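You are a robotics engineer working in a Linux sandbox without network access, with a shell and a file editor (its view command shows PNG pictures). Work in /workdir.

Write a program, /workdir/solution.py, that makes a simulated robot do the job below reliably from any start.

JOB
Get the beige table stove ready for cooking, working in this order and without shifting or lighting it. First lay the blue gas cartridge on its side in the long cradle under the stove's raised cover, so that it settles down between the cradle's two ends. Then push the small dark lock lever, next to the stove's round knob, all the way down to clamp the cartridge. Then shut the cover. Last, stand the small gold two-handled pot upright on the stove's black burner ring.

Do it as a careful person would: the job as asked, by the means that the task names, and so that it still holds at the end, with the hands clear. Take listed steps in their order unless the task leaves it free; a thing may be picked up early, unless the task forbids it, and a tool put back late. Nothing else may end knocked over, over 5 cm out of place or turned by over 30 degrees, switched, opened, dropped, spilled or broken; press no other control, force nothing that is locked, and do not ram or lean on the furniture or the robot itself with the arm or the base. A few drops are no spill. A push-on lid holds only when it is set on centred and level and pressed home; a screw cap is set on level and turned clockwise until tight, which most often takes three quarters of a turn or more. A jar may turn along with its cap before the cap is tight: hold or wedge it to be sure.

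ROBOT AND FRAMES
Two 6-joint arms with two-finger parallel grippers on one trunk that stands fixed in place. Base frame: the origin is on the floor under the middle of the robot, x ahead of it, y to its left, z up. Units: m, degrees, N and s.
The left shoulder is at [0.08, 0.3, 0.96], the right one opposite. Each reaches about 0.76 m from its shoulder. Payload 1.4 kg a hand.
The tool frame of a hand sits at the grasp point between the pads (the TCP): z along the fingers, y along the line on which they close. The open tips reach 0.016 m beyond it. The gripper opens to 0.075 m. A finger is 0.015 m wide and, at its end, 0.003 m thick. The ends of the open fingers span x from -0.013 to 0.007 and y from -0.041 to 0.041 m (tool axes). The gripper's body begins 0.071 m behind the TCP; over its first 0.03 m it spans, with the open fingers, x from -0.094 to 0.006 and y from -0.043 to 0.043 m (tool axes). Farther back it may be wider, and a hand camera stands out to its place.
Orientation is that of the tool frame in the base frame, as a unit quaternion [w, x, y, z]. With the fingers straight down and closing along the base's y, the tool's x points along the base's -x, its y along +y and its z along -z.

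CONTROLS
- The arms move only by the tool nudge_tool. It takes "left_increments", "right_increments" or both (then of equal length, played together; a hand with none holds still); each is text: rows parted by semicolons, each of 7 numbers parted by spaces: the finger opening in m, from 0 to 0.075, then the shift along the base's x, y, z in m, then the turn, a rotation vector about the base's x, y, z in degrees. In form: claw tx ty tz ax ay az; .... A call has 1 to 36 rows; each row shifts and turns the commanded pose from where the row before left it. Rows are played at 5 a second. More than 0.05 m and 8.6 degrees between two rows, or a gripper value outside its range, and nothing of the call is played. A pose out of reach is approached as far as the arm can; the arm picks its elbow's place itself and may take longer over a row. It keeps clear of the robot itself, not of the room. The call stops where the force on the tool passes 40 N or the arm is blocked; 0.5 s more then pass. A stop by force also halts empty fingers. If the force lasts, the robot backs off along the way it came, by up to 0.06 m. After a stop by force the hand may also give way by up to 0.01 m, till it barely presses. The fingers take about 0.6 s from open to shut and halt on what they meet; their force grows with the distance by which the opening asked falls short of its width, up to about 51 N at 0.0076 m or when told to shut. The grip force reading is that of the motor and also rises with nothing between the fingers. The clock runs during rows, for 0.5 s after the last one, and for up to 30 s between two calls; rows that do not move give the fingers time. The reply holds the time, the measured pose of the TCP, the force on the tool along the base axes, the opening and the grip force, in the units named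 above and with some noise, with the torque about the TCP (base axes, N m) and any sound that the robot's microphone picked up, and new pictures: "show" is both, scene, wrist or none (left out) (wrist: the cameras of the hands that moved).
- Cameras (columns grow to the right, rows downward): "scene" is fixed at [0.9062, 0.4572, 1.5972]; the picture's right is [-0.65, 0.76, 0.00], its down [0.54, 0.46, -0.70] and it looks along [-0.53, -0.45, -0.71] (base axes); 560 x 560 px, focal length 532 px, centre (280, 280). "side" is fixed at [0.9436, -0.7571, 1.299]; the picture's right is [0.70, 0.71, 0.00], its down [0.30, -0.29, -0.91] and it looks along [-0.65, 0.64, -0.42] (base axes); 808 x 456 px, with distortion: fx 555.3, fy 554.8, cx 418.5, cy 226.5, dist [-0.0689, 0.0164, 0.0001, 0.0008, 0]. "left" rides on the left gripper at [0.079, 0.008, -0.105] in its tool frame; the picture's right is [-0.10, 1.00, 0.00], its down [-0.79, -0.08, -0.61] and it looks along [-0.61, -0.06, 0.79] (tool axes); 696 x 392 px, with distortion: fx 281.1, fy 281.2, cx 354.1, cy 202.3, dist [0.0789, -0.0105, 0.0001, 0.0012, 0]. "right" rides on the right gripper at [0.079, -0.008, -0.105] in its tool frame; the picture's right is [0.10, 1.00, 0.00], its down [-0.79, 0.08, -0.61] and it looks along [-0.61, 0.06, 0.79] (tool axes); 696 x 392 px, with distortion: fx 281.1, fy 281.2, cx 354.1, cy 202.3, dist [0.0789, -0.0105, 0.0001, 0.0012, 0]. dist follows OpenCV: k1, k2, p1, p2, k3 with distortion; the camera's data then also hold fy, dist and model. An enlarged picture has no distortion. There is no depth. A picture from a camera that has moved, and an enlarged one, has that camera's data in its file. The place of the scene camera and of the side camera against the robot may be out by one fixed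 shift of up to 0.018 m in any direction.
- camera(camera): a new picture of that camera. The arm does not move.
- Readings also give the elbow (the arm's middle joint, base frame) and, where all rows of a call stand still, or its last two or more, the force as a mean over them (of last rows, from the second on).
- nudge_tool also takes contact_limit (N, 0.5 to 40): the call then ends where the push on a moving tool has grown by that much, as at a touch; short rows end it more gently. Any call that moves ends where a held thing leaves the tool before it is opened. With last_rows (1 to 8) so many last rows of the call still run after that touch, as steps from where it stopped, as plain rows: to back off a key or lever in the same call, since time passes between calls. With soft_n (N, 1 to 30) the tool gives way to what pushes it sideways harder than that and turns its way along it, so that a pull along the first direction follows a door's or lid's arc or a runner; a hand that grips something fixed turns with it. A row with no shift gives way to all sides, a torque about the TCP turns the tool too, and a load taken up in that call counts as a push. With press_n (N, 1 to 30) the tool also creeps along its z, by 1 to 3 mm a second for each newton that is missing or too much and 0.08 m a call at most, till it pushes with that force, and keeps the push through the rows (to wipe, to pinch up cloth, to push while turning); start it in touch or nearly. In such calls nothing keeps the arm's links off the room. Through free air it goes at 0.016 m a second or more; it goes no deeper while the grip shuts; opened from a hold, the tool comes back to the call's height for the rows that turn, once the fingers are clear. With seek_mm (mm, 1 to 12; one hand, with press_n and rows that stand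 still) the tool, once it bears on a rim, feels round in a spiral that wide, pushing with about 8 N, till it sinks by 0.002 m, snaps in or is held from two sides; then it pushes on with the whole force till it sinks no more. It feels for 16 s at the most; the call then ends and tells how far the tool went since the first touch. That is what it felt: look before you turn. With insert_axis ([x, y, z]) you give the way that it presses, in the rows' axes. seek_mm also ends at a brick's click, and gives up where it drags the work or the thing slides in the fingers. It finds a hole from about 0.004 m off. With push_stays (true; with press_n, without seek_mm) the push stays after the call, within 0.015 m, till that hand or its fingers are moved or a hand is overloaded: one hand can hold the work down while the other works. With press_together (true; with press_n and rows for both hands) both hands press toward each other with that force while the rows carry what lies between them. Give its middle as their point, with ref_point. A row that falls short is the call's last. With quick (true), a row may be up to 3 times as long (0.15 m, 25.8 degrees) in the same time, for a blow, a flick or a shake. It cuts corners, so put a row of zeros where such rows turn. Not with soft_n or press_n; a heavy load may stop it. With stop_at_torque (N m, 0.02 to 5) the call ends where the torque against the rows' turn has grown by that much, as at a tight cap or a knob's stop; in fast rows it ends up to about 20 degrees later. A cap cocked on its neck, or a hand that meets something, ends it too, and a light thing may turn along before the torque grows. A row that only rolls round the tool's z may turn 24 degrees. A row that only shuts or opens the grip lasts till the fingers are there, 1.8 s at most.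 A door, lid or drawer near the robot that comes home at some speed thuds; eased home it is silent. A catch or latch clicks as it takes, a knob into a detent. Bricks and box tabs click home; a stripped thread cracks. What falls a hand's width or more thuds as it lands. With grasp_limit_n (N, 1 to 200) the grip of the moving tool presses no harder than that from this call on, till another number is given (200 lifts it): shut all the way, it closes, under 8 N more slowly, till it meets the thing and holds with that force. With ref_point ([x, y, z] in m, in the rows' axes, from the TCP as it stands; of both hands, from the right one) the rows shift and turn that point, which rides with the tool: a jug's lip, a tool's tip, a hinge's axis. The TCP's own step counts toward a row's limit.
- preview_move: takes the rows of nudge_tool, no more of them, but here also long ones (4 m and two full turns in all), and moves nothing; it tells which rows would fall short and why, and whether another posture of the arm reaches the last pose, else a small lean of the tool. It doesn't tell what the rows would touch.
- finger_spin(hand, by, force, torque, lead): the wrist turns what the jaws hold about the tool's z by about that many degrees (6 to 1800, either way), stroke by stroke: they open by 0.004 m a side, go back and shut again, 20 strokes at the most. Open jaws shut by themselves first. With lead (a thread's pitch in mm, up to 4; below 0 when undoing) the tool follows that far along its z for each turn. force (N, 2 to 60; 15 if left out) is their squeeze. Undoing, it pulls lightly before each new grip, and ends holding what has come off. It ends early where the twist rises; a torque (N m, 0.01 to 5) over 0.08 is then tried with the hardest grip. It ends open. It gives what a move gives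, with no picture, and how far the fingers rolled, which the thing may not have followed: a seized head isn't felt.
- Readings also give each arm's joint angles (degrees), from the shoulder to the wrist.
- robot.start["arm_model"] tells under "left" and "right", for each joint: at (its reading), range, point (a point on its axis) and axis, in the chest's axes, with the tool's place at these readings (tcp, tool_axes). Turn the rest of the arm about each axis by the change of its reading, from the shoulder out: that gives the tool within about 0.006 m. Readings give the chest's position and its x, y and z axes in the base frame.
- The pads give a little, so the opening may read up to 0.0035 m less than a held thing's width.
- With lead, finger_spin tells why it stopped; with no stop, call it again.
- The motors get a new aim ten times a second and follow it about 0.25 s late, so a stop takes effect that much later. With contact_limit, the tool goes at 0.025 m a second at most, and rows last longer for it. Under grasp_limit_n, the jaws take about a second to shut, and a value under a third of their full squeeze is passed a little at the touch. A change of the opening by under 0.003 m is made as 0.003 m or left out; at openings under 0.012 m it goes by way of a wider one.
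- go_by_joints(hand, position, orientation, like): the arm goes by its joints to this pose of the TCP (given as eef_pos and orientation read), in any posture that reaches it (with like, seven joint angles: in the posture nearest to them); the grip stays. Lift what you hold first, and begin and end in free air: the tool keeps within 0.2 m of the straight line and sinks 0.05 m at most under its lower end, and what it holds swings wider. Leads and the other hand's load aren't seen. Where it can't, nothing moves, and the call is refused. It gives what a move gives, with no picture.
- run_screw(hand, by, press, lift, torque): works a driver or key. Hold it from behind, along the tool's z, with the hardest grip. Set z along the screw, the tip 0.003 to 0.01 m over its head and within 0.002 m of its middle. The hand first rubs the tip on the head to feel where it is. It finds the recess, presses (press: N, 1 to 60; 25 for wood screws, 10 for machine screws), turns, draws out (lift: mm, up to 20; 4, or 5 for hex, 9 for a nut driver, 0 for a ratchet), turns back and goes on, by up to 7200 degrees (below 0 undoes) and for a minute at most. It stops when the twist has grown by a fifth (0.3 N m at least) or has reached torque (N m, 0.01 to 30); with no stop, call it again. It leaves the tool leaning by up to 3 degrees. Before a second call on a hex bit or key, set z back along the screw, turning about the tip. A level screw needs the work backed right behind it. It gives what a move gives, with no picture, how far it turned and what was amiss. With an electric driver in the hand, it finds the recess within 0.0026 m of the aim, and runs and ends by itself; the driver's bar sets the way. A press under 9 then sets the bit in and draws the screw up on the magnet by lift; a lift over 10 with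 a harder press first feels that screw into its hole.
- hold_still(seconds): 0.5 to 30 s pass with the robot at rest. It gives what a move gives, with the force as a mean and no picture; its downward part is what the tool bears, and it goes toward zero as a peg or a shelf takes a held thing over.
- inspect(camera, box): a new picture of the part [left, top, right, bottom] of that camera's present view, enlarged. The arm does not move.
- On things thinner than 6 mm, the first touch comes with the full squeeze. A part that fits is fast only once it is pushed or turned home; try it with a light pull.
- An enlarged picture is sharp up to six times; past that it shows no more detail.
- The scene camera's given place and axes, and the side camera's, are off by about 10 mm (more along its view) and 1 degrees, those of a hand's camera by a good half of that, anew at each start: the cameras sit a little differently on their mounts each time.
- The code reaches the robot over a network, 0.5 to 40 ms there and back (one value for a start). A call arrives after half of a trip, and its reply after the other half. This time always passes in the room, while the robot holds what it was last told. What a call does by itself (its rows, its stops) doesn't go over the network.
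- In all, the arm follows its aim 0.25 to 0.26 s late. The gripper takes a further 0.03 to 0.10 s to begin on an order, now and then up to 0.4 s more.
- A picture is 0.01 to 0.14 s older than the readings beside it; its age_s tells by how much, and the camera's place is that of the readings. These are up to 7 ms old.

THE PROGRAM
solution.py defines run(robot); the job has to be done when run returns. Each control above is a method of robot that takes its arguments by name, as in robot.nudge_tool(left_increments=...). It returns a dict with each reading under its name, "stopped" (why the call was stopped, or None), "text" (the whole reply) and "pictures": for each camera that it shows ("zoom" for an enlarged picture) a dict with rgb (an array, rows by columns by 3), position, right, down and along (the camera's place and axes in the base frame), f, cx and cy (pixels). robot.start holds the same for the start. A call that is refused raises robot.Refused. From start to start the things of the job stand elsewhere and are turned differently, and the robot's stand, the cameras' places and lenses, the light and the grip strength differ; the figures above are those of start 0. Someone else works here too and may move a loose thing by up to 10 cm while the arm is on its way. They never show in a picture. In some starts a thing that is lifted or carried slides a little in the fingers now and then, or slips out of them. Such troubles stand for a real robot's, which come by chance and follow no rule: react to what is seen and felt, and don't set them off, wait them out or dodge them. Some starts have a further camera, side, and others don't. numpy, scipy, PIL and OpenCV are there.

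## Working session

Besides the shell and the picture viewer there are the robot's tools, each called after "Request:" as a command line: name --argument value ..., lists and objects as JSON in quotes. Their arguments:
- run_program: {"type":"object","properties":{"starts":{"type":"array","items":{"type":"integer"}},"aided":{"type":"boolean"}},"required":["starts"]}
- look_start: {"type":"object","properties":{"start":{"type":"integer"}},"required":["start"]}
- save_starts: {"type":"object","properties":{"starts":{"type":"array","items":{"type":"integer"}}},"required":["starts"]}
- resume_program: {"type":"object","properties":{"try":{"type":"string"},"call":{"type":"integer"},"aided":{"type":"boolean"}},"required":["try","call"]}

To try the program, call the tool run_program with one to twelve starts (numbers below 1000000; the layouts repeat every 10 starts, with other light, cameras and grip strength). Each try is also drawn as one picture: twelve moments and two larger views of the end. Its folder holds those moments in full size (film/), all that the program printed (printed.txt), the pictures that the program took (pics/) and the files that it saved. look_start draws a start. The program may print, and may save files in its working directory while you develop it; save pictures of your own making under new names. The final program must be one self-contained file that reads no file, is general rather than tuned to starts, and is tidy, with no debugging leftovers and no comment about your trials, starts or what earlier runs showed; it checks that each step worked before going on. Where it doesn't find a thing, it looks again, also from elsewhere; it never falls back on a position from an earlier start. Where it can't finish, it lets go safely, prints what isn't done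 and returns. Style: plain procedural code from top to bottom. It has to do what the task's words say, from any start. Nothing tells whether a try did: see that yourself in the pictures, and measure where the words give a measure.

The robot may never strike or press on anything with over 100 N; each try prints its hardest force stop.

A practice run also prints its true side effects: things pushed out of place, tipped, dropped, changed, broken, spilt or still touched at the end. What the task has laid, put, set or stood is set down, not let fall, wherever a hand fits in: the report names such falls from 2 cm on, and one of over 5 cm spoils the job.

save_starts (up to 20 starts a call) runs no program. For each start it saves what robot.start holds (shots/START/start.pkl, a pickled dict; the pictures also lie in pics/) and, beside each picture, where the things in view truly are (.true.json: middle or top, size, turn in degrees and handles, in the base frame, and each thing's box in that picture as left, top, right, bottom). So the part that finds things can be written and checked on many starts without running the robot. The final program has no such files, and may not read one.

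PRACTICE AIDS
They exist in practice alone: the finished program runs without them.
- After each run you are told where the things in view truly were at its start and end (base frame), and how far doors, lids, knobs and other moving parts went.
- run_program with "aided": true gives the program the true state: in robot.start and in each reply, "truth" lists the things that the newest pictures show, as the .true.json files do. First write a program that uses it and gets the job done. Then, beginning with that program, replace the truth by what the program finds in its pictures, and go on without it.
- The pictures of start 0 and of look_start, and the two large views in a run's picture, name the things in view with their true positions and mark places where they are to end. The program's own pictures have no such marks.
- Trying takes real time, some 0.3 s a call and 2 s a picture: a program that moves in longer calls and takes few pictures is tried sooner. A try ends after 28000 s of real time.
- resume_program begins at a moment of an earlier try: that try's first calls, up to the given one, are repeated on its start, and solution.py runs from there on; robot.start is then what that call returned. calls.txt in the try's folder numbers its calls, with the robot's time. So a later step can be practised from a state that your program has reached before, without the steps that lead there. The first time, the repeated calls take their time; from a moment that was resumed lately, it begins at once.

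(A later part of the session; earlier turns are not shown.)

```bash
cd /workdir && wc -l src/*.py && cat src/a_head.py src/b_models.py
```

```text
  101 src/a_head.py
  163 src/b_models.py
  290 src/c_vision.py
  189 src/d_arms.py
  166 src/e_looks.py
  104 src/f_hold.py
  138 src/g_can.py
   88 src/h_stove.py
   61 src/i_pot.py
   32 src/z_run.py
 1332 total
"""Get the table stove ready: cartridge in, lock lever down, cover shut, pot on the burner ring.

The things are found by laying wire models of them over the camera pictures. The stove is the reference: each
picture of it from a hand's camera tells how far that hand truly is from where its motors read it.
Poses are 4 x 4 matrices; a twist is a shift in metres and a rotation vector in degrees.
"""
from itertools import product
from types import SimpleNamespace

import cv2
import numpy as np
from scipy.spatial.transform import Rotation

HANDS = ("left", "right")
OPEN = 0.075
UP = np.array([0.0, 0.0, 1.0])

# The stove's frame: origin under its middle, x away from the knob's face, z up.
STOVE_TOP = 0.075
RING = np.array([0.0, 0.048, 0.115])
SEAT = np.array([0.014, -0.1172, 0.049])
HINGE = np.array([0.0, -0.171, 0.075])
LEVER = np.array([-0.150, -0.086, 0.057])
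LEVER_TRAVEL = 0.028
COVER_OPEN = 115.0
LOWEST_IN_CRADLE = 0.0625  # the tool's height under which the fingers have no room to open between the walls

# The cartridge's frame: origin in its middle, x toward its nozzle. The pot's: origin under it, x through a handle.
CAN_RADIUS = 0.033
POT_RADIUS = 0.069
POT_HEIGHT = 0.075

# For each thing: the opening with which the fingers come to it, and the range that they read when they hold it.
OPENING = {"can": OPEN, "pot": 0.045}
GRIPPED = {"can": (0.058, 0.069), "pot": (0.0008, 0.011)}
ASTRIDE = 0.026


class Failed(Exception):
    """A step can't be finished."""


# ---------------------------------------------------------------- poses

def turn(v):
    return cv2.Rodrigues(np.radians(np.asarray(v, float)))[0]


def turn_between(A, B):
    """The rotation vector that takes the axes of pose A to those of pose B."""
    return Rotation.from_matrix(B[:3, :3] @ A[:3, :3].T).as_rotvec(degrees=True)


def frame(R=np.eye(3), p=(0, 0, 0)):
    T = np.eye(4)
    T[:3, :3], T[:3, 3] = R, p
    return T


def apply(T, P):
    return np.asarray(P, float) @ T[:3, :3].T + T[:3, 3]


def shifted(T, d):
    return frame(T[:3, :3], T[:3, 3] + d)


def twisted(T, x, pivot=None):
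    """The pose moved by a twist about a pivot, by default its own origin."""
    R, c = turn(x[3:]), T[:3, 3] if pivot is None else pivot
    return frame(R @ T[:3, :3], R @ (T[:3, 3] - c) + c + x[:3])


def relative(A, B):
    """Pose B in the frame A."""
    return np.linalg.solve(A, B)


def heading(d):
    return float(np.degrees(np.arctan2(d[1], d[0])))


def yawed(yaw, p):
    return frame(turn([0, 0, yaw]), p)


def level(T):
    return yawed(heading(T[:3, 0]), T[:3, 3])


def pointing(p, yaw, tilt=0.0, roll=0.0):
    """A tool pose with the fingers down, their tips leaning by tilt toward yaw and by roll to the left of it."""
    return frame(turn([0, 0, yaw]) @ turn([roll, 0, 0]) @ turn([0, 180 - tilt, 0]), p)


def spread(shift, angle, axes=np.eye(3)):
    """Covariance of a twist from its deviations along and about the given axes."""
    A = np.kron(np.eye(2), axes)
    return A @ np.diag(np.r_[np.broadcast_to(shift, 3), np.broadcast_to(angle, 3)] ** 2) @ A.T


# ---------------------------------------------------------------- shapes

def solid(a, b, dark=False, drawn="abs"):
    """Convex body between the polygons a and b. drawn names the edges to look for: of a, of b, of the sides."""
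    a, b = np.array(a, float), np.array(b, float)
    n, i = len(a), np.arange(len(a))
    a2, b2 = np.roll(a, -1, 0), np.roll(b, -1, 0)
    normals = np.vstack([np.cross(a2 - a, b - a), np.cross(a[1] - a[0], a[2] - a[0]),
                         np.cross(b[1] - b[0], b[2] - b[0])])
    anchors = np.vstack([a, a[0], b[0]])
    normals /= np.linalg.norm(normals, axis=1)[:, None]
    normals *= np.sign(((anchors - (a + b).mean(0) / 2) * normals).sum(1))[:, None]
    return {"a": a, "b": b, "normals": normals, "offsets": (normals * anchors).sum(1), "dark": dark,
            "from": np.vstack([a, b, a]), "to": np.vstack([a2, b2, b]),
            "drawn": np.repeat([c in drawn for c in "abs"], n),
            "faces": np.c_[np.tile(i, 3), np.r_[np.full(n, n), np.full(n, n + 1), (i - 1) % n]]}


def block(x, y, z, T=np.eye(4), **looks):
    corners = [(x[0], y[0]), (x[1], y[0]), (x[1], y[1]), (x[0], y[1])]
    return solid(*[apply(T, [(u, v, zi) for u, v in corners]) for zi in z], **looks)


def drum(r, z, T=np.eye(4), sides=32, **looks):
    t = np.arange(sides) * 2 * np.pi / sides
    return solid(*[apply(T, np.c_[ri * np.cos(t), ri * np.sin(t), np.full(sides, zi)])
                   for ri, zi in zip(np.broadcast_to(r, 2), z)], **looks)


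def rod(a, b, r, **looks):
    """A level round bar from a to b."""
    d = np.subtract(b, a)
    return drum(r, (0, np.linalg.norm(d)), yawed(heading(d), a) @ frame(turn([0, 90, 0])), 12, **looks)


def placed(solids, T):
    return [solid(apply(T, s["a"]), apply(T, s["b"])) for s in solids]


def cover_shape(angle):
    T = frame(turn([angle, 0, 0]), HINGE)
    return [block((-0.135, 0.135), (0.003, 0.097), (0.0153, 0.017), T),
            block((-0.135, 0.135), (0.003, 0.0045), (0.0015, 0.0153), T),
            block((-0.029, 0.029), (0.073, 0.0925), (0.017, 0.032), T, dark=True)]


def lever_shape(down):
    return [block((-0.158, -0.135), (-0.0965, -0.0755), (0.051 - down, 0.056 - down), dark=True)]


def body_shape():
    along_x, ring = turn([0, 90, 0]), frame(p=RING * [1, 1, 0])
    parts = [block((-0.1336, 0.1336), (-0.0717, 0.1666), (0.01, STOVE_TOP)),
             block((-0.135, -0.1124), (-0.1675, -0.0717), (0.01, STOVE_TOP)),
             block((0.1254, 0.135), (-0.1675, -0.0717), (0.01, STOVE_TOP)),
             block((-0.1124, 0.1254), (-0.1675, -0.1628), (0.01, STOVE_TOP)),
             block((-0.1124, 0.1254), (-0.1628, -0.0717), (0.01, 0.016), drawn=""),
             drum(0.1007, (STOVE_TOP, 0.085), ring, 16, dark=True),
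             drum(0.036, (0.085, 0.104), ring, 16, drawn=""),
             drum(0.0185, (-0.1447, -0.135), frame(along_x, (0, -0.132, 0.042)), 16, dark=True),
             block((-0.1565, -0.1447), (-0.136, -0.128), (0.0225, 0.0615), dark=True),
             drum(0.012, (-0.1015, -0.0915), frame(along_x, SEAT * [0, 1, 1]), 12)]
    for k in range(5):
        T = ring @ yawed(72 * k, (0, 0, 0))
        parts += [block((0.0324, 0.1118), (-0.0027, 0.0027), (0.1024, RING[2]), T, dark=True),
                  block((0.097, 0.1118), (-0.0027, 0.0027), (STOVE_TOP, 0.1024), T, dark=True)]
    return parts


def can_shape():
    T = frame(turn([0, 90, 0]))
    return [drum(CAN_RADIUS, (-0.092, 0.036), T), drum(CAN_RADIUS, (0.036, 0.061), T, drawn="bs"),
            drum((CAN_RADIUS, 0.02), (0.061, 0.079), T, drawn="bs"), drum(0.015, (0.079, 0.085), T, 16, drawn="bs"),
            drum(0.002, (0.085, 0.094), T, 6, drawn="s")]


def pot_shape(handles=True):
    parts = [drum(0.0686, (0.004, 0.072), sides=48, drawn="as"),
             drum(0.072, (0.072, 0.0745), sides=48, drawn="ab"),
             drum(0.0685, (0.0745, POT_HEIGHT), sides=48, drawn="b")]
    for s in (-1, 1) if handles else ():
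        path = [(s * x, y, 0.066) for x, y in ((0.063, -0.028), (0.1035, -0.024), (0.1035, 0.024), (0.063, 0.028))]
        parts += [rod(a, b, 0.0043, dark=True, drawn="s") for a, b in zip(path, path[1:])]
    return parts


def finger_shape(opening):
    """Both fingers and their carriage, in the tool's frame."""
    # At each z: the x of the slanted and of the straight edge, the y of the inner face, and of the outer at each edge.
    cuts = [(0.0145, -0.0055, 0.0063, 0.0001, 0.0027, 0.0027), (-0.009, -0.025, 0.0056, 0.0004, 0.0074, 0.0074),
            (-0.029, -0.0427, 0.0071, 0.0017, 0.011, 0.0137), (-0.058, -0.09, 0.007, 0.002, 0.017, 0.027),
            (-0.07, -0.094, 0.007, 0.002, 0.017, 0.027)]
    parts = [block((-0.094, 0.008), (-0.047, 0.047), (-0.09, -0.058), drawn="")]
    for s in (-1, 1):
        rings = [[(x, s * (opening / 2 + y), z) for x, y in ((x0, y0), (x1, y0), (x1, y2), (x0, y1))]
                 for z, x0, x1, y0, y1, y2 in cuts]
        parts += [solid(a, b, dark=True, drawn=d) for a, b, d in zip(rings, rings[1:], ("as", "s", "", ""))]
    return parts


def wrist_shape():
    """The gripper's motor, and the camera on its stalk."""
    return [drum(0.032, (-0.19, -0.09), frame(p=(-0.044, 0, 0)), 8),
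            block((0.066, 0.096), (-0.02, 0.02), (-0.124, -0.094)),
            block((-0.02, 0.07), (-0.012, 0.012), (-0.128, -0.11))]


def hand_shape(opening):
    return finger_shape(opening) + wrist_shape()


def skin(solids, spacing=0.009):
    """Points all over the sides of the solids."""
    points = []
    for s in solids:
        a, b = s["a"], s["b"]
        for t in np.linspace(0, 1, 2 + int(np.linalg.norm(b - a, axis=1).max() / spacing)):
            ring = a + t * (b - a)
            step = np.roll(ring, -1, 0) - ring
            for corner, d in zip(ring, step):
                n = 1 + int(np.linalg.norm(d) / spacing)
                points.append(corner + d * (np.arange(n) / n)[:, None])
    return np.vstack(points)


def gap(solids, P):
    """A lower bound of the distance between the points and the solids; below 0 where one is inside."""
    return min((P @ s["normals"].T - s["offsets"]).max(1).min() for s in solids)


def wire(solids, spacing=0.004):
    """Points along the solids' edges, each with its direction and the normals of the two faces that meet there."""
    rows = []
    for s in solids:
        d = s["to"] - s["from"]
        length = np.linalg.norm(d, axis=1)
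        count = np.maximum(1, np.round(length / spacing)).astype(int)
        e = np.repeat(np.arange(len(d)), count)
        u = np.concatenate([(np.arange(c) + 0.5) / c for c in count])
        e, u = e[s["drawn"][e]], u[s["drawn"][e]]
        rows.append(np.c_[s["from"][e] + d[e] * u[:, None], (d / length[:, None])[e], s["normals"][s["faces"][e, 0]],
                          s["normals"][s["faces"][e, 1]], np.full(len(e), s["dark"]), (length / count / spacing)[e]])
    a = np.vstack(rows)
    return {"P": a[:, :3], "along": a[:, 3:6], "N1": a[:, 6:9], "N2": a[:, 9:12], "dark": a[:, 12] > 0,
            "weight": np.minimum(a[:, 13], 1.0), "solids": solids}


def hidden(solids, P, eye):
    """Which of the points are covered by one of the solids, seen from eye."""
    covered = np.zeros(len(P), bool)
    for s in solids:
        rate = (eye - P) @ s["normals"].T
        t = (s["offsets"] - 2e-4 - P @ s["normals"].T) / np.where(np.abs(rate) < 1e-12, 1e-12, rate)
        covered |= np.maximum(np.where(rate < 0, t, 0).max(1), 0) < np.minimum(np.where(rate < 0, 1, t).min(1), 1)
    return covered


BODY = body_shape()
CAN = can_shape()
POT = pot_shape()
SHAPES = {"can": CAN, "pot": POT}
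```

```bash
cd /workdir && cat src/c_vision.py
```

```text
# ---------------------------------------------------------------- pictures

def prepare(pic):
    """A view: the picture without distortion, the logarithms of its colours, and its camera's matrix and pose."""
    K = np.array([[pic["f"], 0, pic["cx"] - 0.5], [0, pic.get("fy", pic["f"]), pic["cy"] - 0.5], [0, 0, 1]])
    rgb = np.ascontiguousarray(pic["rgb"])
    valid = np.ones(rgb.shape[:2], np.uint8)
    if pic.get("dist") is not None:
        maps = cv2.initUndistortRectifyMap(K, np.array(pic["dist"], float), None, K, rgb.shape[1::-1], cv2.CV_32FC1)
        rgb = cv2.remap(rgb, *maps, cv2.INTER_CUBIC, borderMode=cv2.BORDER_REPLICATE)
        valid = cv2.remap(valid, *maps, cv2.INTER_NEAREST)
    u, _, vt = np.linalg.svd(np.c_[pic["right"], pic["down"], pic["along"]])
    return {"log": cv2.GaussianBlur(np.log(rgb.astype(np.float32) + 25), (0, 0), 0.7), "K": K, "kept": {},
            "pose": frame(u @ vt, pic["position"]),
            "valid": cv2.erode(valid, np.ones((7, 7), np.uint8), borderValue=0)}


def project(view, P):
    """Pixels of points in the base frame."""
    c = (P - view["pose"][:3, 3]) @ view["pose"][:3, :3]
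    return c[..., :2] / np.maximum(c[..., 2:], 1e-3) * np.diag(view["K"])[:2] + view["K"][:2, 2]


def nearest(view, uv):
    """Row and column of the nearest pixel; the picture's border stands for all that lies outside."""
    h, w = view["valid"].shape
    return np.clip(np.rint(uv[..., 1]), 0, h - 1).astype(int), np.clip(np.rint(uv[..., 0]), 0, w - 1).astype(int)


def masked(view, solids, T=np.eye(4), grow=5):
    """The view without the pixels that the solids take up."""
    mask = np.zeros_like(view["valid"])
    for s in solids:
        uv = np.clip(project(view, apply(T, s["from"])), -5000, 5000)
        cv2.fillConvexPoly(mask, cv2.convexHull(np.rint(uv).astype(np.int32)), 1)
    return {**view, "valid": view["valid"] * (cv2.dilate(mask, np.ones((2 * grow + 1,) * 2, np.uint8)) == 0)}


def outline(view, model, T, screens=()):
    """The edges of a model at pose T that show in the view: points, pixels, outward normals there, and weights."""
    eye = view["pose"][:3, 3]
    own_eye = apply(np.linalg.inv(T), eye)
    ray = own_eye - model["P"]
    ray /= np.linalg.norm(ray, axis=1)[:, None]
    c1, c2 = (ray * model["N1"]).sum(1), (ray * model["N2"]).sum(1)
    rim = (c1 > 0) != (c2 > 0)
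    fold = (c1 > 0.1) & (c2 > 0.1) & ((model["N1"] * model["N2"]).sum(1) < 0.6) & ~model["dark"]
    P = apply(T, model["P"])
    uv = project(view, P)
    i = np.flatnonzero((rim | fold) & (view["valid"][nearest(view, uv)] > 0))
    i = i[~hidden(model["solids"], model["P"][i], own_eye) & ~hidden(screens, P[i], eye)]
    t, out = (project(view, P[i] + 1e-4 * d @ T[:3, :3].T) - uv[i]
              for d in (model["along"][i], model["N1"][i] + model["N2"][i]))
    n = np.c_[t[:, 1], -t[:, 0]] / (np.linalg.norm(t, axis=1)[:, None] + 1e-12)
    n *= np.where((out * n).sum(1) < 0, -1, 1)[:, None]
    return {"own": model["P"][i], "uv": uv[i], "n": n, "dark": model["dark"][i],
            "weight": model["weight"][i] * np.where(rim[i], 1.0, 0.6)}


def contrast(g):
    """The grey part and the size of a change of colour, in which a change of hue counts double."""
    grey = g.mean(-1)
    return grey, np.sqrt(grey ** 2 + 4 * ((g - grey[..., None]) ** 2).mean(-1))


def find_edges(view, o, reach):
    """For each point of an outline: how far along its normal the likeliest edge is, and how clear."""
    s = np.arange(-reach - 2, reach + 3, dtype=float)
    line = o["uv"][:, None] + s[None, :, None] * o["n"][:, None]
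    side = np.c_[-o["n"][:, 1], o["n"][:, 0]][:, None]
    colours = sum(cv2.remap(view["log"], (line + k * side).astype(np.float32), None, cv2.INTER_LINEAR,
                            borderMode=cv2.BORDER_REPLICATE) for k in (-1.5, 0, 1.5)) / 3
    grey, size = contrast((colours[:, 2:] - colours[:, :-2]) / 2)
    size = np.where((grey < 0) & o["dark"][:, None], 0.2 * size, size)
    core = size[:, 1:-1]
    peak = (core >= size[:, :-2]) & (core > size[:, 2:]) & (view["valid"][nearest(view, line[:, 2:-2])] > 0)
    clear = peak * core / (core + 0.04)
    i, k = np.arange(len(clear)), (clear * np.exp(-0.5 * (s[2:-2] / (0.8 * reach)) ** 2)).argmax(1)
    a, b, c = size[i, k], size[i, k + 1], size[i, k + 2]
    return s[k + 2] + np.clip(0.5 * (a - c) / np.minimum(a - 2 * b + c, -1e-9), -1, 1), clear[i, k]


def match(view, o):
    """The share of an outline that lies on edges of the picture; little of it in view counts against it."""
    if len(o["uv"]) == 0:
        return 0.0
    d, clear = find_edges(view, o, 3)
    return float((clear * o["weight"] * np.exp(-0.5 * (d / 1.2) ** 2)).sum() / (o["weight"].sum() + 4))


def edge_maps(view):
    """Blurred edge strength by the normal's direction: 16 maps for edges that grow lighter, 16 for any."""
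    if "edges" not in view["kept"]:
        gx, gy = (cv2.Sobel(view["log"], cv2.CV_32F, dx, 1 - dx, scale=1 / 8) for dx in (1, 0))
        steps = [contrast(gx * float(np.cos(a)) + gy * float(np.sin(a))) for a in np.arange(8) * np.pi / 8]
        maps = []
        for k, (grey, size) in enumerate(steps):
            s = np.maximum(size - 1.5 * steps[(k + 4) % 8][1], 0)
            s /= s + 0.04
            maps.append([cv2.GaussianBlur(cv2.dilate(m, np.ones((5, 5), np.uint8)), (0, 0), 1.7)
                         for m in (s * (grey > 0), s * (grey < 0), s)])
        view["kept"]["edges"] = np.array([m[kind] for kind in (0, 1, 2, 2) for m in maps])
    return view["kept"]["edges"]


def rough_match(view, o, T, twists, pivot):
    """For many twists of pose T at once, how well the outline then meets edges of the picture."""
    k = np.linspace(0, len(o["uv"]) - 1, min(len(o["uv"]), 220)).astype(int)
    channel = np.rint(np.arctan2(o["n"][k, 1], o["n"][k, 0]) * 8 / np.pi).astype(int) % 16 + 16 * ~o["dark"][k]
    P, weight = apply(T, o["own"][k]) - pivot, o["weight"][k] * (1 + o["dark"][k])
    scores = []
    for x in np.array_split(twists, 1 + len(twists) // 2000):
        R = Rotation.from_rotvec(x[:, 3:], degrees=True).as_matrix()
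        row, col = nearest(view, project(view, P @ R.transpose(0, 2, 1) + pivot + x[:, None, :3]))
        scores.append((edge_maps(view)[channel, row, col] * view["valid"][row, col]) @ weight)
    return np.concatenate(scores) / weight.sum()


def refine(view, model, T, cov, pivot=None, x=np.zeros(6), screens=(), reaches=(10, 7, 5, 4, 3, 3)):
    """The twist of pose T, near x and likely under cov, that lays the model's edges on those of the picture."""
    prior = information = np.linalg.inv(cov)
    for reach in reaches:
        o = outline(view, model, twisted(T, x, pivot), screens)
        if len(o["uv"]) < 12:
            break
        d, clear = find_edges(view, o, reach)
        aim = o["uv"] + o["n"] * d[:, None]

        def miss(y):
            return ((project(view, apply(twisted(T, y, pivot), o["own"])) - aim) * o["n"]).sum(1)

        for _ in range(3):
            r = miss(x)
            J = np.array([(miss(x + e) - r) / e.sum() for e in np.diag([1e-5] * 3 + [1e-3] * 3)]).T
            weight = 0.1 * clear * o["weight"] / (1 + (r / (0.3 * reach)) ** 2)
            information = J.T @ (J * weight[:, None]) + prior
            x = x - np.linalg.solve(information, J.T @ (weight * r) + prior @ x)
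    pose = twisted(T, x, pivot)
    o = outline(view, model, pose, screens)
    return SimpleNamespace(pose=pose, twist=x, cov=np.linalg.inv(information), score=match(view, o),
                           seen=float(o["weight"].sum()), odd=float(np.sqrt(x @ prior @ x)))


def best_few(scores, places, count, apart):
    """Indices of the best scores whose places lie apart from each other."""
    scores, found = np.array(scores, float), []
    while len(found) < count and np.isfinite(scores.max()):
        found.append(int(scores.argmax()))
        scores[np.linalg.norm(places - places[found[-1]], axis=1) < apart] = -np.inf
    return found


def align(view, model, T, cov, pivot=None, screens=(), tries=4):
    """Like refine, from the best of many twists drawn from cov."""
    pivot = T[:3, 3] if pivot is None else pivot
    starts = [np.zeros(6)]
    o = outline(view, model, T, screens)
    if len(o["uv"]) >= 12:
        twists = 1.4 * np.random.default_rng(0).standard_normal((6000, 6)) @ np.linalg.cholesky(cov).T
        middle = apply(T, o["own"].mean(0)) - pivot
        places = project(view, pivot + middle + twists[:, :3] + np.cross(np.radians(twists[:, 3:]), middle))
        starts += [twists[i] for i in best_few(rough_match(view, o, T, twists, pivot), places, tries, 5)]
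    fits = [refine(view, model, T, cov, pivot, x, screens) for x in starts]
    return max(fits, key=lambda fit: fit.score * (fit.seen + 1) ** 0.3 / (1 + 0.003 * fit.odd ** 2))


def mean_over(view, image, P):
    """The mean of an image over each set of points, and the share of them that is in view."""
    row, col = nearest(view, project(view, P))
    ok = view["valid"][row, col] > 0
    return (image[row, col] * ok).sum(-1) / np.maximum(ok.sum(-1), 1), ok.mean(-1)


def grid(middle, reach, step):
    x, y = np.meshgrid(*[np.arange(-r, r + 1e-9, d) for r, d in zip(np.broadcast_to(reach, 2), np.broadcast_to(step, 2))])
    return np.c_[x.ravel(), y.ravel(), np.zeros(x.size)] + middle


def blueness(view):
    r, g, b = cv2.split(cv2.GaussianBlur(view["log"], (0, 0), 1.5))
    return np.clip((g + b) / 2 - r - np.maximum(g - b - 0.25, 0), -0.45, 0.25)


def goldness(view):
    r, g, b = cv2.split(cv2.GaussianBlur(view["log"], (0, 0), 1.5))
    return np.clip(g - b - np.maximum(r - g - 0.25, 0) - 2 * np.maximum(g - r, 0), 0.2, 0.75)


def golden(view, T):
    """Whether the picture has the pot's colour where a pot at this pose would be."""
    return mean_over(view, goldness(view), apply(T, grid(POT_HEIGHT * UP, 0.045, 0.009)))[0] > 0.42


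def can_colour(view, blue, middles, axes):
    """How much bluer than their surroundings the labels of cartridges at these places would be."""
    across = np.cross(axes, middles - view["pose"][:3, 3])
    across *= CAN_RADIUS / np.linalg.norm(across, axis=1)[:, None]
    label = np.array(list(product(np.linspace(-0.08, 0.025, 6), (-0.7, 0, 0.7))))
    around = np.array(list(product(np.linspace(-0.08, 0.05, 6), (-1.4, 1.4))) + [(-0.125, 0), (0.085, 0), (0.11, 0)])
    (inner, share), (outer, outer_share) = (
        mean_over(view, blue, middles[:, None] + axes[:, None] * p[:, :1] + across[:, None] * p[:, 1:])
        for p in (label, around))
    return np.where((share > 0.3) & (outer_share > 0.2), (inner - outer) * np.sqrt(share), 0)


def median_colour(view, P, screens=()):
    """The median redness and blueness at those of the points that show; not numbers if too few do."""
    row, col = nearest(view, project(view, P))
    ok = (view["valid"][row, col] > 0) & ~hidden(screens, P, view["pose"][:3, 3])
    if ok.mean() < 0.2:
        return np.full(2, np.nan)
    return np.median(view["log"][row[ok], col[ok]] @ np.array([[1, 0, 0], [-1, 0.5, 0.5]]).T, axis=0)


def can_surface(view, T, start, end, screens):
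    """The colour of a stretch of a cartridge's side."""
    eye = apply(np.linalg.inv(T), view["pose"][:3, 3])
    angles = np.arctan2(eye[2], eye[1]) + np.radians(np.arange(-40, 41, 10))
    P = [(x, CAN_RADIUS * np.cos(a), CAN_RADIUS * np.sin(a)) for x in np.arange(start, end, 0.003) for a in angles]
    return median_colour(view, apply(T, P), screens)


def fit_can(view, T, cov, pivot=None, screens=(), tries=4):
    """Align a cartridge. The cream band between its label and its nozzle tells its ends apart: band is 1 where
    that shows in its place, -1 where it doesn't, and 0 where the place is out of sight."""
    fit = align(view, wire(CAN, 0.003), T, cov, pivot, screens, tries)
    step = (can_surface(view, fit.pose, 0.041, 0.057, screens) - can_surface(view, fit.pose, 0.005, 0.031, screens))[0]
    fit.band = int(step > 0.22) - int(step <= 0.22)
    return fit


def search_can(view, middle, reach, screens):
    """The best fit of a cartridge that lies with its middle at the height of the given point and near it, or None."""
    blue, bare = blueness(view), masked(view, screens, grow=2)
    spots, yaws = grid(middle, reach, 0.01), np.arange(0, 360, 10)
    axes = np.c_[np.cos(np.radians(yaws)), np.sin(np.radians(yaws)), 0 * yaws]
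    scores = np.concatenate([can_colour(bare, blue, spots, np.tile(a, (len(spots), 1))) for a in axes])
    spots, axes = np.tile(spots, (len(axes), 1)), np.repeat(axes, len(spots), 0)
    fits = []
    for i in best_few(scores, spots - 0.028 * axes, 4, 0.035):
        T = yawed(heading(axes[i]), spots[i])
        for U in (T, T @ yawed(180, (-0.056, 0, 0))) if scores[i] > max(0.08, 0.5 * scores.max()) else ():
            fit = fit_can(view, U, spread((0.016, 0.007, 0.007), (0.1, 1, 6), U[:3, :3]), None, screens, 3)
            table = median_colour(bare, grid(middle - CAN_RADIUS * UP, 0.2, 0.01))
            darker, bluer = (can_surface(view, fit.pose, -0.085, 0.03, screens) - table) * [-1, 1]
            fit.merit = fit.score + 0.2 * fit.band + 0.3 * min(bluer, 0.5) + 0.3 * min(darker, 0.4)
            fit.sure = fit.band > 0 and fit.score > 0.45 and fit.merit > 0.85
            if fit.score > 0.36 and fit.seen > 40 and bluer > 0.15 and fit.merit > 0.6:
                fits.append(fit)
    return max(fits, key=lambda fit: fit.merit, default=None)


def search_pot(view, middle, reach, screens):
    """The best fit of a pot that stands at the height of the given point and near it, or None."""
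    gold, spots = goldness(view), grid(middle, reach, 0.008)
    t = np.arange(16) * np.pi / 8
    circle = np.c_[np.cos(t), np.sin(t), 0 * t]
    inner, share = mean_over(view, gold, spots[:, None] + np.vstack([0.03 * circle, 0.058 * circle]) + POT_HEIGHT * UP)
    outer = mean_over(view, gold, spots[:, None] + 0.09 * circle + POT_HEIGHT * UP)[0]
    scores = np.where(share > 0.3, (inner - outer) * np.sqrt(share), 0)
    bowl, whole, fits = wire(pot_shape(handles=False), 0.003), wire(POT, 0.003), []
    handles = wire(POT[len(bowl["solids"]):], 0.003)
    for i in best_few(scores, spots, 3, 0.03):
        if scores[i] > max(0.06, 0.6 * scores.max()):
            T = align(view, bowl, frame(p=spots[i]), spread((0.01, 0.01, 0.006), (1, 1, 0.1)), None, screens, 3).pose
            cover = list(screens) + placed(bowl["solids"], T)
            turns = [T @ yawed(yaw, (0, 0, 0)) for yaw in range(0, 180, 3)]
            T = max(turns, key=lambda U: match(view, outline(view, handles, U, cover)))
            fit = refine(view, whole, T, spread(0.003, (1, 1, 3)), screens=screens, reaches=(5, 4, 3))
            fit.merit = fit.score + 0.5 * scores[i]
            fit.sure = fit.score > 0.4 and golden(view, fit.pose)
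            if fit.score > 0.3 and fit.seen > 60:
                fits.append(fit)
    return max(fits, key=lambda fit: fit.merit, default=None)


def search_stove(view, middle, reach, shape):
    """The best fit of the stove anywhere near the given point, its knob toward the robot, or None."""
    model, guesses = wire(shape), []
    whole = {**view, "valid": np.ones_like(view["valid"])}
    shifts = np.vstack([grid((0, 0, z), reach, 0.008) for z in (-0.05, 0, 0.05)])
    for yaw in range(-42, 43, 6):
        T = yawed(yaw, middle)
        scores = rough_match(view, outline(whole, model, T), T, np.c_[shifts, 0 * shifts], T[:3, 3])
        guesses += [(scores[i], shifted(T, shifts[i])) for i in best_few(scores, shifts, 2, 0.03)]
    guesses.sort(key=lambda guess: -guess[0])
    fits = [align(view, model, T, spread((0.015, 0.015, 0.02), (0.7, 0.7, 2)), tries=2) for _, T in guesses[:4]]
    return max((fit for fit in fits if fit.score > 0.38 and fit.seen > 200), key=lambda fit: fit.score, default=None)
```

```bash
cd /workdir && cat src/d_arms.py src/e_looks.py
```

```text
# ---------------------------------------------------------------- arms

def new_hand(start, name):
    """A hand's state: its arm's geometry, what is known of its errors, and what it holds."""
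    m = start["arm_model"][name]
    keep = [i for i, (low, high) in enumerate(m["range"]) if high > low]
    chest = frame(np.array(start["chest axes"]).T, start["chest position"])
    axes = np.array(m["axis"], float)[keep] @ chest[:3, :3].T
    u, _, vt = np.linalg.svd(np.array(m["tool_axes"]).T)
    return SimpleNamespace(
        name=name, keep=keep, home=np.array(m["at"], float)[keep], range=np.array(m["range"], float)[keep],
        axes=axes / np.linalg.norm(axes, axis=1)[:, None], points=apply(chest, np.array(m["point"])[keep]),
        tool=chest @ frame(u @ vt, m["tcp"]), opening=OPEN, held=None, grip=None, mount=None, looked=None,
        error=np.zeros(12), cov=np.diag(np.r_[0.5, 0.6, 0.8, 2, 2, 2, [0.015] * 3, 1, 1, 1] ** 2))


def forward(hand, q):
    """The tool's pose at these joint angles, the joints' places, and the tool's twist per degree of each."""
    R, t, axes, points = np.eye(3), np.zeros(3), [], []
    for axis, point, angle in zip(hand.axes, hand.points, q - hand.home):
        axes.append(R @ axis)
        points.append(R @ point + t)
        Q = turn(axis * angle)
        t, R = t + R @ (point - Q @ point), R @ Q
    T, axes, points = frame(R, t) @ hand.tool, np.array(axes), np.array(points)
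    return T, points, np.c_[np.radians(np.cross(axes, T[:3, 3] - points)), axes].T


def error_map(hand, q):
    """Maps the hand's errors, an offset for each joint and a free twist, to its twist away from where it is read."""
    return np.c_[forward(hand, q)[2], np.eye(6)]


def truly_at(hand, q):
    T, points, J = forward(hand, q)
    return twisted(T, J @ hand.error[:6] + hand.error[6:]), points, J


def inverse(hand, T):
    """The joint angles that truly bring the tool to T, whatever their ranges; None if it is too far."""
    q, scale = hand.home.copy(), np.r_[1, 1, 1, [0.0035] * 3]
    for _ in range(30):
        now, _, J = truly_at(hand, q)
        miss, J = np.r_[T[:3, 3] - now[:3, 3], turn_between(now, T)] * scale, J * scale[:, None]
        if np.linalg.norm(miss) < 2e-4:
            return (q + 180) % 360 - 180
        step = np.linalg.solve(J.T @ J + 3e-8 * np.eye(6), J.T @ miss)
        q += step * np.minimum(1, 25 / np.r_[[np.abs(step[:5]).max()] * 5, 1])
    return None


def slack(hand, T):
    """Degrees that the joints have to spare at this pose, the elbow's counted from nearly straight."""
    q = inverse(hand, T)
    if q is None:
        return -90.0
    return float(min((q - hand.range[:, 0]).min(), (hand.range[:, 1] - q).min(), (q[2] - 28) / 2))


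def joints(w, hand):
    return np.array(w.now[hand.name + "_joint angles"], float)[hand.keep]


def width(w, hand):
    return float(w.now[hand.name + "_gripper_width"])


def read_pose(w, hand):
    a, b, c, d = w.now[hand.name + "_orientation"]
    return frame(Rotation.from_quat([b, c, d, a]).as_matrix(), w.now[hand.name + "_eef_pos"])


def tool_pose(w, hand):
    """Where the tool truly is, as far as is known."""
    return twisted(read_pose(w, hand), error_map(hand, joints(w, hand)) @ hand.error)


def outward(hand, p):
    """The level direction from the shoulder to a point, and the distance."""
    d = (p - hand.points[0]) * [1, 1, 0]
    return d / np.linalg.norm(d), np.linalg.norm(d)


# ---------------------------------------------------------------- moves

def play(w, hand, rows, **options):
    """Play twists as rows; True if they all ran."""
    lines = ["%.4f " % hand.opening + " ".join("%.5f" % v for v in row) for row in rows]
    for i in range(0, len(lines), 36):
        w.now = w.robot.nudge_tool(**{hand.name + "_increments": ";".join(lines[i:i + 36])}, **options)
        if w.now["stopped"]:
            return False
    return True


def rows_along(poses, step):
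    rows = []
    for A, B in zip(poses, poses[1:]):
        x = np.r_[B[:3, 3] - A[:3, 3], turn_between(A, B)]
        n = 1 + int(max(np.linalg.norm(x[:3]) / step, np.linalg.norm(x[3:]) / 8.4))
        rows += [x / n] * n
    return rows


def straight(w, hand, *poses, step=0.015, **options):
    """Move the tool in straight lines through these poses."""
    q = inverse(hand, poses[-1])
    error = error_map(hand, joints(w, hand) if q is None else q) @ hand.error
    return play(w, hand, rows_along([read_pose(w, hand)] + [twisted(T, -error) for T in poses], step), **options)


def settle(w, hand, T, within=0.002, tries=3):
    """Go to a pose nearby and make up for the joints' friction. Where something is in the way, ease off."""
    for attempt in range(tries):
        before = tool_pose(w, hand)
        miss = T[:3, 3] - before[:3, 3]
        if np.linalg.norm(miss) < within and np.linalg.norm(turn_between(before, T)) < 1.2:
            return
        if not straight(w, hand, T):
            return
        if attempt and np.linalg.norm(T[:3, 3] - tool_pose(w, hand)[:3, 3]) > max(0.009, 0.8 * np.linalg.norm(miss)):
            play(w, hand, rows_along([np.eye(4), frame(p=-1.5 * miss)], 0.015))
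            return


def set_grip(w, hand, opening, **options):
    hand.opening = float(np.clip(opening, 0, OPEN))
    play(w, hand, np.zeros((3, 6)), **options)


def stove_shape(w):
    return BODY + cover_shape(w.cover) + lever_shape(w.lever)


def loose_things(w, but=None):
    """The shapes of the cartridge and the pot where they were last seen, unless a hand holds them."""
    held = [hand.held for hand in w.hands.values()]
    return [s for name, T in w.things.items() if name != but and name not in held and T is not None
            for s in placed(SHAPES[name], T)]


def obstacles(w, but=None):
    table = block((-2, 2), (-2, 2), (-0.05, 0))
    return placed(stove_shape(w) + [table], w.stove) + loose_things(w, but)


def hand_points(w, hand):
    held = [apply(hand.grip, skin(SHAPES[hand.held], 0.015))] if hand.held else []
    return np.vstack([skin(hand_shape(max(width(w, hand), 0 if hand.held else hand.opening)))] + held)


def raised(w, hand, T, points, height):
    """A pose within reach above T, and if need be nearer to the shoulder, at which all points clear that height."""
    lift = max(0.0, w.stove[2, 3] + height - apply(T, points)[:, 2].min())
    for pull in np.arange(0, 0.2, 0.02):
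        U = shifted(T, lift * UP - pull * outward(hand, T[:3, 3])[0])
        if slack(hand, U) > 3:
            return U
    return None


def travel(w, hand, goal, step=0.035):
    """Go through free air to a pose, over the things in the way; True if the whole way was run."""
    start, points, solids = tool_pose(w, hand), hand_points(w, hand), obstacles(w)
    if slack(hand, goal) < 0:
        raise Failed("the %s hand can't reach the place" % hand.name)
    wanted = min(0.02, *(gap(solids, apply(T, points)) - 0.003 for T in (start, goal)))
    ways = [[]]
    for height in (0.11, 0.14, 0.18, 0.21):
        a, b = (raised(w, hand, T, points, height) for T in (start, goal))
        ways += [way for way in ([a], [b], [a, b]) if all(T is not None for T in way)]
    best, path = -1.0, None
    for way in ways:
        corners = [joints(w, hand)] + [inverse(hand, T) for T in way + [goal]]
        qs = corners[:1]
        for q in corners[1:]:
            far = np.linalg.norm(forward(hand, q)[0][:3, 3] - forward(hand, qs[-1])[0][:3, 3])
            qs += list(np.linspace(qs[-1], q, 2 + int(max(1.15 * far / step, np.abs(q - qs[-1]).max() / 7)))[1:])
        room = min(gap(solids, apply(truly_at(hand, a + t * (b - a))[0], points))
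                   for a, b in zip(qs, qs[1:]) for t in (0.33, 0.67, 1))
        if room > best:
            best, path = room, qs
        if room >= wanted:
            break
    if best < min(wanted, 0.004):
        raise Failed("the %s hand has no free way" % hand.name)
    return play(w, hand, rows_along([forward(hand, q)[0] for q in path], 0.049))


# ---------------------------------------------------------------- looking

def hand_picture(w, hand):
    """A view from the hand at rest; its pose is still the one that came with the picture."""
    play(w, hand, np.zeros((1, 6)), show="wrist")
    pictures = w.now["pictures"] if hand.name in w.now.get("pictures", {}) else \
        w.robot.camera(camera=hand.name)["pictures"]
    return prepare(pictures[hand.name])


def calibrate(w, hand):
    """Find the camera's seat on the hand from where it sees the fingers, at two openings."""
    mounts, scores = [], []
    for opening in (0.04, OPEN):
        set_grip(w, hand, opening)
        view, T = hand_picture(w, hand), read_pose(w, hand)
        fit = align(view, wire(finger_shape(width(w, hand)), 0.002), T,
                    spread((0.005, 0.005, 0.008), 0.3, view["pose"][:3, :3]), view["pose"][:3, 3], tries=8)
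        mounts.append(relative(fit.pose, view["pose"]))
        scores.append(fit.score)
    hand.mount = mounts[int(np.argmax(scores))]
    agree = np.linalg.norm(mounts[0][:3, 3] - mounts[1][:3, 3]) < 0.003
    if agree:
        hand.mount[:3, 3] = (mounts[0][:3, 3] + 2 * mounts[1][:3, 3]) / 3
    return agree and min(scores) > 0.4


def look(w, hand):
    """A view from the hand without its fingers. Where the stove shows, that corrects the hand's pose."""
    view = hand_picture(w, hand)
    T, H = tool_pose(w, hand), error_map(hand, joints(w, hand))
    view["pose"] = T @ hand.mount
    view = masked(view, finger_shape(width(w, hand)), T)
    if hand.looked is not None:
        way = np.linalg.norm(T[:3, 3] - hand.looked[:3, 3]) + 0.002 * np.linalg.norm(turn_between(hand.looked, T))
        hand.cov[6:, 6:] += spread(0.0015 + 0.015 * way, 0.4 + 2 * way)
    hand.looked, cov = T, H @ hand.cov @ H.T
    bare = masked(view, SHAPES[hand.held], T @ hand.grip, 8) if hand.held else view
    fit = align(bare, wire(stove_shape(w)), w.stove, cov, T[:3, 3], loose_things(w))
    view["anchored"] = fit.score > 0.36 and fit.seen > 40 and fit.odd < 7
    if view["anchored"]:
        gain = hand.cov @ H.T @ np.linalg.inv(cov)
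        hand.error = hand.error - gain @ fit.twist
        hand.cov = hand.cov - gain @ (cov - fit.cov) @ gain.T
        view["pose"] = tool_pose(w, hand) @ hand.mount
    return view


def room_view(w, camera):
    """A view from a fixed camera without the arms, its pose corrected by the stove if that is known."""
    view = prepare(w.robot.camera(camera=camera)["pictures"][camera])
    for hand in w.hands.values():
        T, points, _ = truly_at(hand, joints(w, hand))
        links = [solid(a + cube, b + cube) for a, b in zip(points[1:], points[2:])
                 for cube in 0.03 * np.array([[[1, 1, 1], [-1, 1, -1], [-1, -1, 1], [1, -1, -1]]])]
        view = masked(masked(view, links), hand_shape(width(w, hand)), T, 2)
    if w.stove is not None:
        eye = view["pose"][:3, 3]
        fit = align(view, wire(stove_shape(w)), w.stove, spread(0.015, 1.0), eye, loose_things(w))
        view["anchored"] = fit.score > 0.38 and fit.seen > 100
        if view["anchored"]:
            view["pose"] = w.stove @ relative(fit.pose, view["pose"])
    return view


def viewpoint(w, hand, target, swing=0.0):
    """A high pose from which the hand's camera sees the target clear of the fingers."""
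    out, far = outward(hand, target)
    for height, tilt in product((0.27, 0.24, 0.21), (22, 16, 10, 28, 34, 40)):
        T = pointing(target * [1, 1, 0] + (w.stove[2, 3] + height) * UP, heading(out) + swing, tilt)
        eye = apply(T, (0.079, 0, -0.105))
        ahead = turn([0, 0, swing]) @ out
        back = (eye[2] - target[2]) * np.tan(np.radians(tilt + 19)) - (target - eye) @ ahead
        T = shifted(T, -back * ahead)
        if outward(hand, T[:3, 3])[1] > 0.19 and slack(hand, T) > 4:
            return T
    return pointing(hand.points[0] * [1, 1, 0] + 0.22 * out + (w.stove[2, 3] + 0.24) * UP, heading(out), 8)


def park(w, hand):
    """Take the hand back to a high place beside the stove."""
    out = turn([0, 0, 10 * np.sign(hand.points[0][1])]) @ [1, 0, 0]
    travel(w, hand, pointing(hand.points[0] * [1, 1, 0] + 0.21 * out + (w.stove[2, 3] + 0.26) * UP, heading(out), 20))


def find_stove(w):
    """Search the fixed cameras' pictures for the stove, then those of the hands."""
    middle = np.array([0.5, 0.0, w.robot.start["chest position"][2] - 0.18])
    for camera in w.cameras * 2 + list(HANDS):
        if camera in HANDS:
            hand = w.hands[camera]
            view = masked(hand_picture(w, hand), finger_shape(width(w, hand)), read_pose(w, hand), 20)
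        else:
            w.stove, known = None, w.stove
            view, w.stove = room_view(w, camera), known
        fit = search_stove(view, middle, (0.2, 0.25), stove_shape(w))
        if fit is not None:
            w.stove = level(fit.pose)
            return
    raise Failed("the stove isn't to be seen")


def search(w, name, view, middle, reach):
    """The best fit in a view of the cartridge or the pot, moved along the line of sight on to the table; or None."""
    middle = middle * [1, 1, 0] + (w.stove[2, 3] + (CAN_RADIUS if name == "can" else 0)) * UP
    screens = placed(stove_shape(w), w.stove) + loose_things(w, name)
    fit = (search_can if name == "can" else search_pot)(view, middle, reach, screens)
    if fit is not None:
        ray = fit.pose[:3, 3] - view["pose"][:3, 3]
        fit.pose = shifted(level(fit.pose), ray * (middle[2] - fit.pose[2, 3]) / ray[2])
    return fit


def inspect_place(w, hand, name, place, reach):
    """Search round a place on the table from the hand; what is in doubt gets more looks from other sides."""
    side = np.sign(hand.points[0][1])
    for swing in (0, -30, 30):
        x, y, _ = apply(np.linalg.inv(w.stove), place)
        beside = apply(w.stove, (x, side * max(side * y, 0.35 if swing == 0 else 0.29), 0))
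        travel(w, hand, viewpoint(w, hand, beside, side * swing))
        fit = search(w, name, look(w, hand), place, reach)
        if fit is None:
            return False
        if fit.sure:
            w.things[name] = fit.pose
            return True
        place, reach = fit.pose[:3, 3], 0.1
    return False


def locate(w, hand, name):
    """Find a thing on the table: where it was last, where a fixed camera suggests, or anywhere on the hand's side."""
    side, hand.opening = np.sign(hand.points[0][1]), OPEN
    if name in w.last and inspect_place(w, hand, name, w.last[name], 0.2):
        return
    places = [apply(w.stove, (x, side * y, 0)) for x, y in ((0, 0.35), (-0.05, 0.55), (0.15, 0.4))]
    park(w, hand)
    for camera in w.cameras:
        fit = search(w, name, room_view(w, camera), places[0], 0.3)
        if fit is not None and inspect_place(w, hand, name, fit.pose[:3, 3], 0.15):
            return
    if not any(inspect_place(w, hand, name, place, 0.28) for place in places):
        raise Failed("the %s isn't to be seen" % {"can": "cartridge", "pot": "pot"}[name])


def lose(w, name, near):
    """Note that a thing isn't where it was thought to be."""
    w.things[name], w.last[name] = None, near[:3, 3]


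def follow(w, hand, name):
    """Look whether a thing on the table is still where it was, and note its place anew. False if it isn't."""
    view, T = look(w, hand), w.things[name]
    screens = placed(stove_shape(w), w.stove)
    if name == "can":
        fit = fit_can(view, T, spread((0.006, 0.004, 0.004), (0.1, 1.5, 2), T[:3, :3]), None, screens)
        there = fit.band >= 0
    else:
        fit = align(view, wire(POT, 0.003), T, spread(0.004, (1, 1, 2)), None, screens)
        there = golden(view, fit.pose)
    if there and fit.score > 0.38 and fit.seen > 25 and fit.odd < 6:
        w.things[name] = level(fit.pose)
        return True
    return False
```

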